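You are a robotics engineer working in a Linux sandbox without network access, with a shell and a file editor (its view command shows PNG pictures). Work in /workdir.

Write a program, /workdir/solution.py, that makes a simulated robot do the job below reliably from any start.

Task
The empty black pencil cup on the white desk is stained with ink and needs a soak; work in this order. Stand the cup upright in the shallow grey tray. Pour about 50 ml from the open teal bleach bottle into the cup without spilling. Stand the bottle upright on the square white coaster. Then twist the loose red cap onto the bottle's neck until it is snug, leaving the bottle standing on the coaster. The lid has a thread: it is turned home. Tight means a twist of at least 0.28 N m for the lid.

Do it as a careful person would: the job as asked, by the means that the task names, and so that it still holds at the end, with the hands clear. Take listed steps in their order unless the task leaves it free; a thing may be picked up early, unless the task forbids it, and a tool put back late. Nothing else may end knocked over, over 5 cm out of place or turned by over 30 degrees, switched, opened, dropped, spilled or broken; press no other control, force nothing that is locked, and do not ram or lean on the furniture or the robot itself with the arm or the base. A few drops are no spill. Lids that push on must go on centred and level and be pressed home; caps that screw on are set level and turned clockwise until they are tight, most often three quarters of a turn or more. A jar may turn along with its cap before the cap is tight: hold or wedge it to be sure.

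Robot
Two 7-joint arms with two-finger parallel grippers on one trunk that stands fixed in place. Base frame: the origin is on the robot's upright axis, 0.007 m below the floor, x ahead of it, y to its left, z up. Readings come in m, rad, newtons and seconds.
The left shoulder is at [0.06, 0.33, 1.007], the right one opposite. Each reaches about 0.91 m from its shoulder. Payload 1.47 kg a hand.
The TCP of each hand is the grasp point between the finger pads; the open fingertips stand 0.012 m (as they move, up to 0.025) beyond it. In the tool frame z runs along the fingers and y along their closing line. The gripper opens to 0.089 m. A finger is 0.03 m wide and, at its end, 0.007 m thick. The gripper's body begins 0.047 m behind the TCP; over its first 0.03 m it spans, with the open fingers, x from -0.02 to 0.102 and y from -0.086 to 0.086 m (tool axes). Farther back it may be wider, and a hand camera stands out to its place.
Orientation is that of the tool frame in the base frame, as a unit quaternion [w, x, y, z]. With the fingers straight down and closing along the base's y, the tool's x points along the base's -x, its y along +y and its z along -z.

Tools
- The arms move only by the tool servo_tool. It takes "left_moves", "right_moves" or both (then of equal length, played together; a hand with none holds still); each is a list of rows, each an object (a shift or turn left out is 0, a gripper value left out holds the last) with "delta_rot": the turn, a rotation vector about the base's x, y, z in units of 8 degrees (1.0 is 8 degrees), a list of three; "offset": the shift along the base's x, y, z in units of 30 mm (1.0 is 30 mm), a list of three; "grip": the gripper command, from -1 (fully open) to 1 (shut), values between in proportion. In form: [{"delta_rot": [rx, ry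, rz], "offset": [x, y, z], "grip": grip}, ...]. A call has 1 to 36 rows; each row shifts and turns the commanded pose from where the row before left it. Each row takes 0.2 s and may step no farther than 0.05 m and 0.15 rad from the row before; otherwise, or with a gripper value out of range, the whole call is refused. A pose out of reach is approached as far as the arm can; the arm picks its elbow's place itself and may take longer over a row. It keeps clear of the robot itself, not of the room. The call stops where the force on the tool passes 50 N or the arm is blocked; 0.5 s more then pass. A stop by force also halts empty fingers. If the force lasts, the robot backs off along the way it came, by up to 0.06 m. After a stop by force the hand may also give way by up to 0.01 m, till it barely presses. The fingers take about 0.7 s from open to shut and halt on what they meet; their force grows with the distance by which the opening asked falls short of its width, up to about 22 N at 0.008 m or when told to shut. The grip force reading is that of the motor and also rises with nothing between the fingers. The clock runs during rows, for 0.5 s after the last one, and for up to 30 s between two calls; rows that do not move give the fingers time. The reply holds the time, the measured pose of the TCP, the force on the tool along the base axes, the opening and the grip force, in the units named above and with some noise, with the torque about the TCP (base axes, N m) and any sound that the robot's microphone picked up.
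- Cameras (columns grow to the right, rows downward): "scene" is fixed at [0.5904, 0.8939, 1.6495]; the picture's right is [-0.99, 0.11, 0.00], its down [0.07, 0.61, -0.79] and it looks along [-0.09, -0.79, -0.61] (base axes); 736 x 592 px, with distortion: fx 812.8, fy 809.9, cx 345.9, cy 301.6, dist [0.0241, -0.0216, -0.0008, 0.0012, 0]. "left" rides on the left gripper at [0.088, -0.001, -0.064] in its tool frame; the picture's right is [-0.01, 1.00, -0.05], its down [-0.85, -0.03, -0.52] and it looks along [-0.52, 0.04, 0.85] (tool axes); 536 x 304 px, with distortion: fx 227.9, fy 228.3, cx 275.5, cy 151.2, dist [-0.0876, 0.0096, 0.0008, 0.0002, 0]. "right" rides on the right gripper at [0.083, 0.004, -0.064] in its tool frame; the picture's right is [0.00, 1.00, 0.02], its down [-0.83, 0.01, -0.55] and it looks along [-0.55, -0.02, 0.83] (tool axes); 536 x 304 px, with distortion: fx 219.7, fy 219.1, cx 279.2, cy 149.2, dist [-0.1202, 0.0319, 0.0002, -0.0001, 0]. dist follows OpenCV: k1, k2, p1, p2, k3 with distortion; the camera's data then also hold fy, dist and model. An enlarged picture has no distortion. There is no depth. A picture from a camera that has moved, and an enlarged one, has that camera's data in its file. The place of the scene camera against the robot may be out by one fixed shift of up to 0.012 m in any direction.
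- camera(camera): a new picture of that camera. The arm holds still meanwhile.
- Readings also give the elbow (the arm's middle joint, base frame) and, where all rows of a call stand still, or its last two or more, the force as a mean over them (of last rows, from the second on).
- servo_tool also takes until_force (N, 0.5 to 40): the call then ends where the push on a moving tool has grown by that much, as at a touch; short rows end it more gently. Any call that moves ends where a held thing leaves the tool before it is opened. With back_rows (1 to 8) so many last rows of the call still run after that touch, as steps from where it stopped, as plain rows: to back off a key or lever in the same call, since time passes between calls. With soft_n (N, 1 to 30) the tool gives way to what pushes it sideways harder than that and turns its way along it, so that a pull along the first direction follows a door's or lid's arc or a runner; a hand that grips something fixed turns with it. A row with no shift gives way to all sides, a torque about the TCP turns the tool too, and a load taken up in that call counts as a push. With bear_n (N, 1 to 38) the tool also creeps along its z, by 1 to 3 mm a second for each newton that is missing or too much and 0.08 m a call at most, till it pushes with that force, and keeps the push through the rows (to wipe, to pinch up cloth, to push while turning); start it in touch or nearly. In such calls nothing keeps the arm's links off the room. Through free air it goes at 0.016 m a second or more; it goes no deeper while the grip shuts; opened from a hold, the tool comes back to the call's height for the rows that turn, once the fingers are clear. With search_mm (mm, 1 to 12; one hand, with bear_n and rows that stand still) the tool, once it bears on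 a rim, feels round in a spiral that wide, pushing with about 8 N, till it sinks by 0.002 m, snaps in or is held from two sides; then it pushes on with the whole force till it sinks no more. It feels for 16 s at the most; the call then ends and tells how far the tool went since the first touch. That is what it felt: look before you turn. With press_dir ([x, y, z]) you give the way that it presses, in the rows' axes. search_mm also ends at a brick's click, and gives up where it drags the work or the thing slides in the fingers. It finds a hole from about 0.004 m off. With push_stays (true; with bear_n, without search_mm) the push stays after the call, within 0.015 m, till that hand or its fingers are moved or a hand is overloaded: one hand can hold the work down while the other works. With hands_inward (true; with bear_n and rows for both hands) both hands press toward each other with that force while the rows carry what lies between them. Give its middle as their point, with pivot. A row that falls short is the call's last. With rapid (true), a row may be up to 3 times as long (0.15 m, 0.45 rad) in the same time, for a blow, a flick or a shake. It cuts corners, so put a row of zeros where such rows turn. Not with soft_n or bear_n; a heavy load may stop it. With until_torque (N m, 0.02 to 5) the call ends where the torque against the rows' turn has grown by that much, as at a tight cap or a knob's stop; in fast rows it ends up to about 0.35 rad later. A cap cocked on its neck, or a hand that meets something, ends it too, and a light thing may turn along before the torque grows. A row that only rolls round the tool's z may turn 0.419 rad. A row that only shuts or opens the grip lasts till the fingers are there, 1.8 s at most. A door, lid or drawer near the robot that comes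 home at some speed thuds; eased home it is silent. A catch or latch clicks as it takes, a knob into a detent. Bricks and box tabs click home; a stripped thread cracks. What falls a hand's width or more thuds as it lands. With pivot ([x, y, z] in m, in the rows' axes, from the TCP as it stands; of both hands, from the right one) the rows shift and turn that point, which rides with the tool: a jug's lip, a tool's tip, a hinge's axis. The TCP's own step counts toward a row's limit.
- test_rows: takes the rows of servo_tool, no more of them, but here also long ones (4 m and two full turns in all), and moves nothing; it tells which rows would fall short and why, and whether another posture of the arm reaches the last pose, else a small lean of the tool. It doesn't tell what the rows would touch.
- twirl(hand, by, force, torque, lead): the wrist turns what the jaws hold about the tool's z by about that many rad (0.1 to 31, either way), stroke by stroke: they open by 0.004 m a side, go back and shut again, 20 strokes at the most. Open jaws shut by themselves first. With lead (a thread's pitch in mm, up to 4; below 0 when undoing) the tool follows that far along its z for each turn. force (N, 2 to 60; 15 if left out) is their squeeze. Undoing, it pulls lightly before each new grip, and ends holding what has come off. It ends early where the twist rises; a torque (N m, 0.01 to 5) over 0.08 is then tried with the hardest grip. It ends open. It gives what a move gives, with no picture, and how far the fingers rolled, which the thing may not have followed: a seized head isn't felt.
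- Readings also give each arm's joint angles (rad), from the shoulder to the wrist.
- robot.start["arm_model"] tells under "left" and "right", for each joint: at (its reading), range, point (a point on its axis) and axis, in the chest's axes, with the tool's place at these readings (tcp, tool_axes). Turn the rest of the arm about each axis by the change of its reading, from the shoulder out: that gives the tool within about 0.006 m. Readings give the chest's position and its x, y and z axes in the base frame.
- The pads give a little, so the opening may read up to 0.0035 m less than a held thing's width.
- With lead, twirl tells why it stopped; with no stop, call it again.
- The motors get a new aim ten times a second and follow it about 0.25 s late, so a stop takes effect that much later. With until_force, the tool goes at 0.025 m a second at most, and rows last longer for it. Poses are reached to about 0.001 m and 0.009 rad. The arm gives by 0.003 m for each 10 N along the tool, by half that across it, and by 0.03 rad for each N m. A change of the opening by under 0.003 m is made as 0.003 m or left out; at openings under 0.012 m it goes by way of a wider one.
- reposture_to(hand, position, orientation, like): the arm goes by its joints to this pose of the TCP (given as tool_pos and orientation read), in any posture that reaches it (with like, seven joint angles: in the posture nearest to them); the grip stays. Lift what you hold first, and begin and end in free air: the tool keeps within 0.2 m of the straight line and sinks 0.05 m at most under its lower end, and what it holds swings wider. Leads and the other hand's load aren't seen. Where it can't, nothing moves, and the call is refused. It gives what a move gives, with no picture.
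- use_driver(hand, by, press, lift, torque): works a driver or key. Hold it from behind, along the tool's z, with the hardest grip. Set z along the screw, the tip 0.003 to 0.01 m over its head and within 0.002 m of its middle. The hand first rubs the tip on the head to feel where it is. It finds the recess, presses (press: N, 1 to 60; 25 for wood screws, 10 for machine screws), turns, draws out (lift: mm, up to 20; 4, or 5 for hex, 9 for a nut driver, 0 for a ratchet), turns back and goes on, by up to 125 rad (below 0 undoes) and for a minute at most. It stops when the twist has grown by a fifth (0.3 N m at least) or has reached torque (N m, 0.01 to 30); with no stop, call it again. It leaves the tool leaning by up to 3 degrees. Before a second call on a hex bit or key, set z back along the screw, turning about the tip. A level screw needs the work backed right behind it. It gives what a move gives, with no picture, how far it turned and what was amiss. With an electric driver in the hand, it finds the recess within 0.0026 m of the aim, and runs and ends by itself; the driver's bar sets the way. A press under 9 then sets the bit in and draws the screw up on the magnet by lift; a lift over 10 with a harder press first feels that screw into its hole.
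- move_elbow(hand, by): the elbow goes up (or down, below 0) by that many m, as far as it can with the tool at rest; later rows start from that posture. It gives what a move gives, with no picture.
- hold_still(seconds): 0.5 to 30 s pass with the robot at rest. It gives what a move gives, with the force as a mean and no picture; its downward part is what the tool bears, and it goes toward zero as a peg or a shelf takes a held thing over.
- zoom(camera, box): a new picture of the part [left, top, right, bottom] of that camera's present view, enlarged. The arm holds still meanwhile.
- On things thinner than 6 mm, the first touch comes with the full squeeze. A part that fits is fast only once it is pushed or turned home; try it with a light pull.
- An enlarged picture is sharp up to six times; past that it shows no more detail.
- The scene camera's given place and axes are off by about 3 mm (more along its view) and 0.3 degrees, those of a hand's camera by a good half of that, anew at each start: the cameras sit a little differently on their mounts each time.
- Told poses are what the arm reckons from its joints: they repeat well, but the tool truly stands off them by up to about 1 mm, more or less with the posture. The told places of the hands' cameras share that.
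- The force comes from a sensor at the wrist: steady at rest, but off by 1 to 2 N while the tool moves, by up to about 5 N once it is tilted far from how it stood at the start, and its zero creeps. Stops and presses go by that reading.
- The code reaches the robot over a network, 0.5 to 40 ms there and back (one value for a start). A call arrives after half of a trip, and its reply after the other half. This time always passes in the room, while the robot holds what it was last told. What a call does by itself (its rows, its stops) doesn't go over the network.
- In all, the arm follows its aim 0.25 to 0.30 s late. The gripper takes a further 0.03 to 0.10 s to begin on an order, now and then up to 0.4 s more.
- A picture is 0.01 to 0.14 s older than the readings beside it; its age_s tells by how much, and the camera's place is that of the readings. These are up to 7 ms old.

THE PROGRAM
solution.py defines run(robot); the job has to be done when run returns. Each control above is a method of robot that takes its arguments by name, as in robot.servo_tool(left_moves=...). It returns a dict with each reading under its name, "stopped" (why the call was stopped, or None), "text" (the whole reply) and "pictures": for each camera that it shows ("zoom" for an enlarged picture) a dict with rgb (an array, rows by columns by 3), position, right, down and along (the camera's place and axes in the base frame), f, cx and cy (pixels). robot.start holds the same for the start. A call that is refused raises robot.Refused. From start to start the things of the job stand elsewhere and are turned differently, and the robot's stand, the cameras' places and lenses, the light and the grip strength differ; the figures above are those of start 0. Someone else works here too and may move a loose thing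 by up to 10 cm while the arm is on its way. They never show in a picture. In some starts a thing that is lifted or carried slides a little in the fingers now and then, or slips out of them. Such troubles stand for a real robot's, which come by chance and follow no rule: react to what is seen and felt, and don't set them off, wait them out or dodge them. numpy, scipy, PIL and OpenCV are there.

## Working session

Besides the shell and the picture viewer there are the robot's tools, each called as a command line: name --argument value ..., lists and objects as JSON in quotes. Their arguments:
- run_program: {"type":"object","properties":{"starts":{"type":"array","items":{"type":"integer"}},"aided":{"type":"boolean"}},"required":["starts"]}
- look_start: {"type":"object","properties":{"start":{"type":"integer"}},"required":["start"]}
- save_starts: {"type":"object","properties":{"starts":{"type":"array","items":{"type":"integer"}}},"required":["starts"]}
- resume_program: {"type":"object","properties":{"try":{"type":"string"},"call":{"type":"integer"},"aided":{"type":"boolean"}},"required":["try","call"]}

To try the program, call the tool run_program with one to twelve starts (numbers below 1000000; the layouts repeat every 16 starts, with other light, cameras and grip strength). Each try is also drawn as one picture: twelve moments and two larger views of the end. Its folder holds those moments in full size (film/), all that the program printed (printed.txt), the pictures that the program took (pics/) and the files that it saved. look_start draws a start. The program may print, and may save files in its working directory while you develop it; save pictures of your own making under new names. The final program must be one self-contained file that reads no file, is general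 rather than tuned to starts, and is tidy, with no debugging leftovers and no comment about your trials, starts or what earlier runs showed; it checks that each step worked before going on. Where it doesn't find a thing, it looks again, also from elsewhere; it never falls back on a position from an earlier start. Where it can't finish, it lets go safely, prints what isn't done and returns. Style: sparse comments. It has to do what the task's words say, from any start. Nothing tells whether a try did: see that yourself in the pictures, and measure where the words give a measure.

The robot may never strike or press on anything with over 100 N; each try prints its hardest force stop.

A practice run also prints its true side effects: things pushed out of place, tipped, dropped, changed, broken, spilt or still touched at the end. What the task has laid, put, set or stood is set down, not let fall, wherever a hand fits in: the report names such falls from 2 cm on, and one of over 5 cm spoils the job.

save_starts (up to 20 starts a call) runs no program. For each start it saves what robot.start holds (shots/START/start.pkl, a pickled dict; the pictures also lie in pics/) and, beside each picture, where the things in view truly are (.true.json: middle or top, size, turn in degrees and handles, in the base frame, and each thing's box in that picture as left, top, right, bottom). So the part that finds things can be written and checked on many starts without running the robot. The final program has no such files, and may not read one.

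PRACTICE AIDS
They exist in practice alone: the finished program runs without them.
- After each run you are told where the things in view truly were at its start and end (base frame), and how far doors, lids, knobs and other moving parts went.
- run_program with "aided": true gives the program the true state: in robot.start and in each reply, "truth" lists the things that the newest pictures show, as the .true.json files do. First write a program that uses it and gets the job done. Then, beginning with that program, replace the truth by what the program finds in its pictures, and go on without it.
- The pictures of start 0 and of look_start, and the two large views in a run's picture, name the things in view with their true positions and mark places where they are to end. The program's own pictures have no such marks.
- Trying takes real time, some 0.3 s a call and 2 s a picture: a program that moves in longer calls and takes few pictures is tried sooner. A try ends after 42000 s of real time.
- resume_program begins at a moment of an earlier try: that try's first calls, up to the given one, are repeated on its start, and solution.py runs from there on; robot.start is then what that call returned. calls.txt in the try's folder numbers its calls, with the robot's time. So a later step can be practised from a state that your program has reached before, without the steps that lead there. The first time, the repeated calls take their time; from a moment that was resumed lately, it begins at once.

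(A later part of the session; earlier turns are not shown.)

View /workdir/runs/041_start1022/film.png

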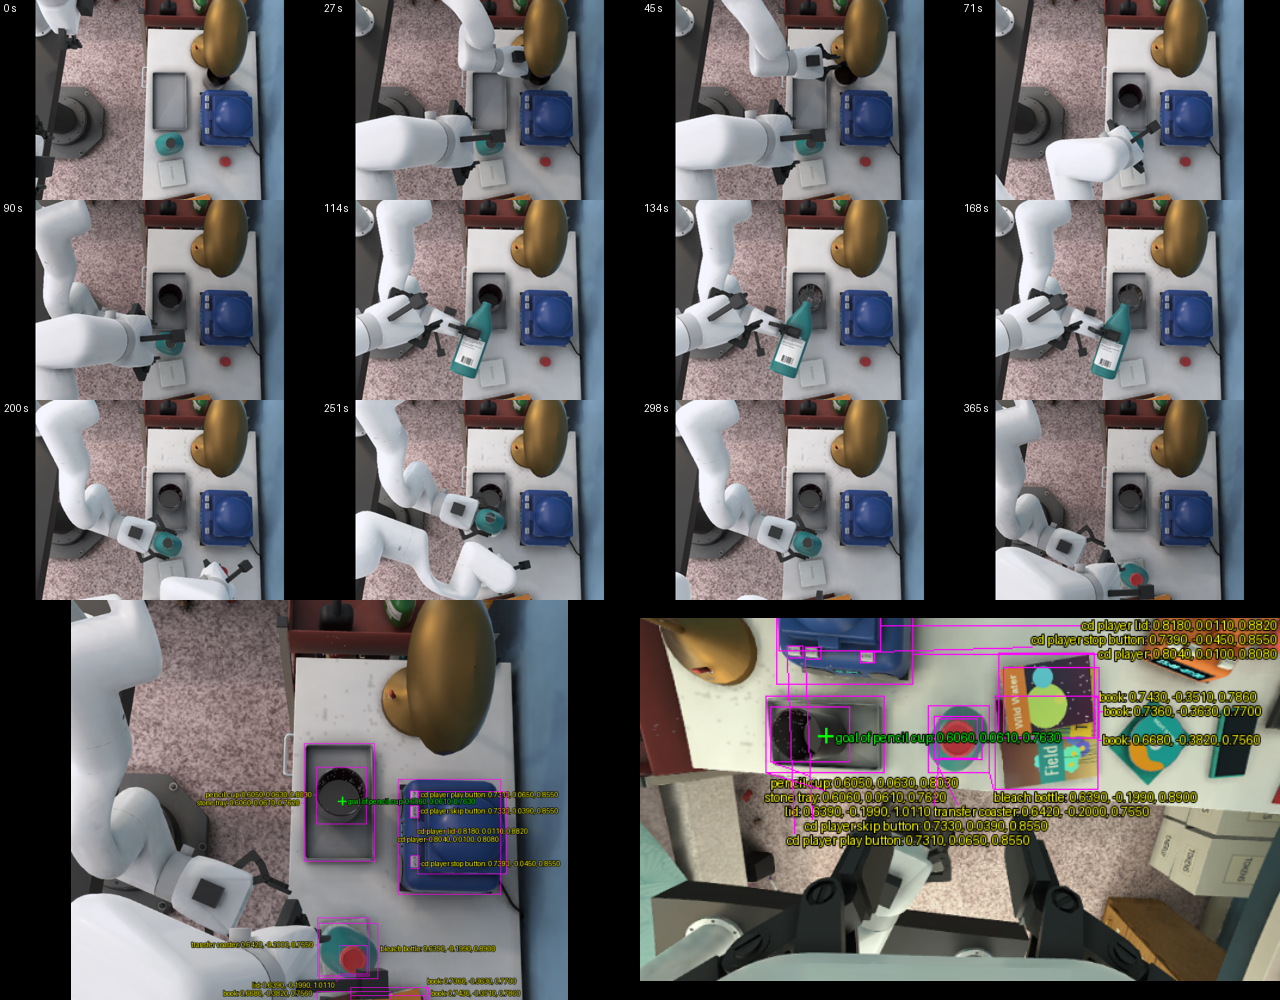

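View /workdir/runs/041_start1008/film.png

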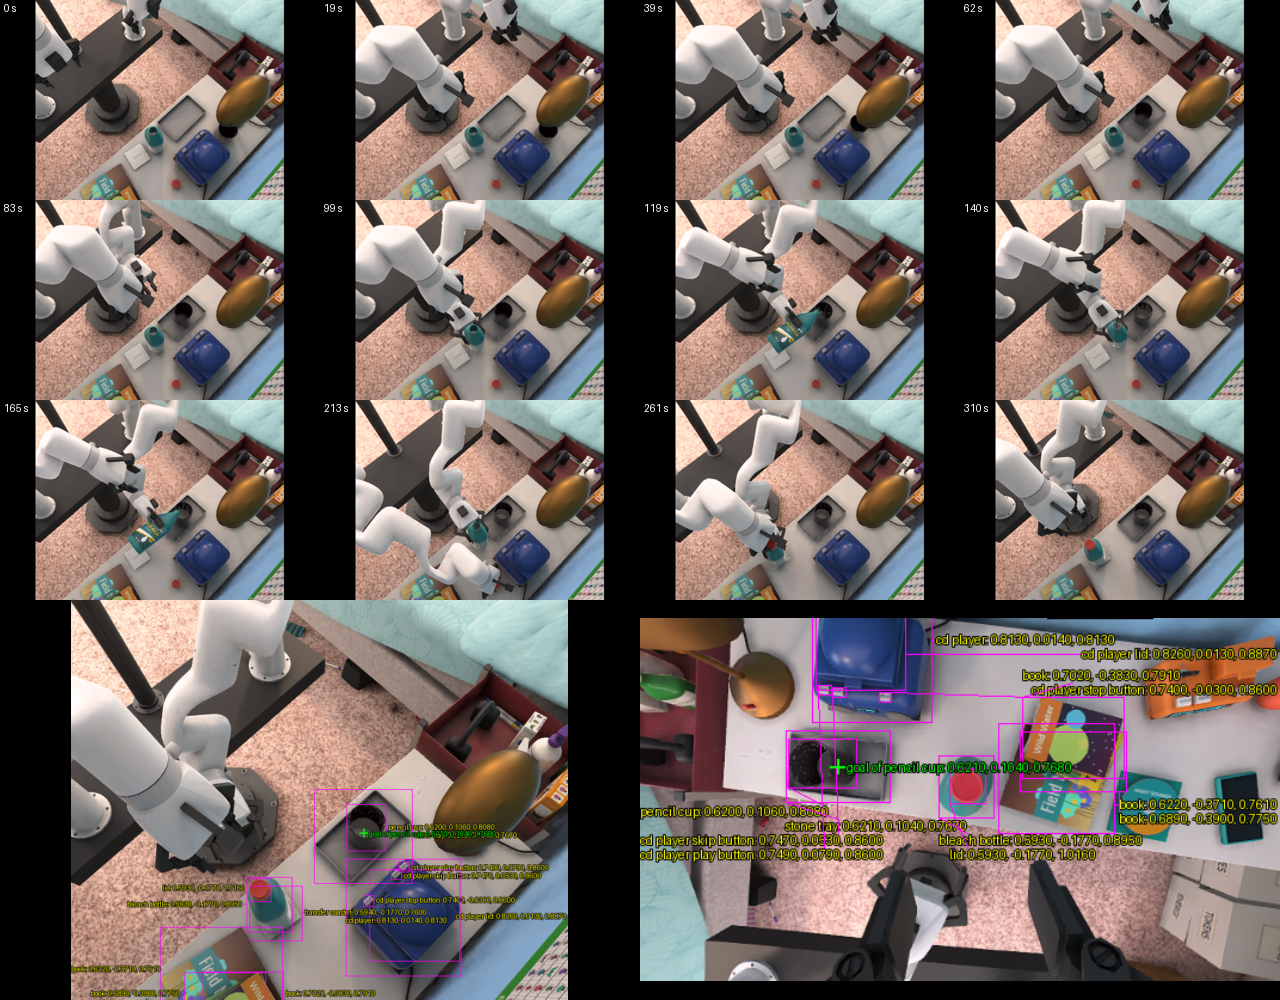

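```bash
cd /workdir; cmp solution.py runs/041_start1022/solution.py && echo same; grep -n -i -B3 -A8 "left the tool" runs/041_start1022/calls.txt | cut -c1-260; echo; grep -n -i -B2 -A3 "left the tool" runs/041_start1008/calls.txt | cut -c1-260; head -5 runs/041_start1022/calls.txt | cut -c1-260; ls runs/041_start1022/pics | tail
```

```text
same

1 3.9 s reposture_to
2 3.9 s camera
3 4.8 s zoom
4 6.7 s servo_tool
5 6.7 s zoom
340_zoom.json
340_zoom.png
342_zoom.json
342_zoom.png
348_zoom.json
348_zoom.png
353_zoom.json
353_zoom.png
360_zoom.json
360_zoom.png
```

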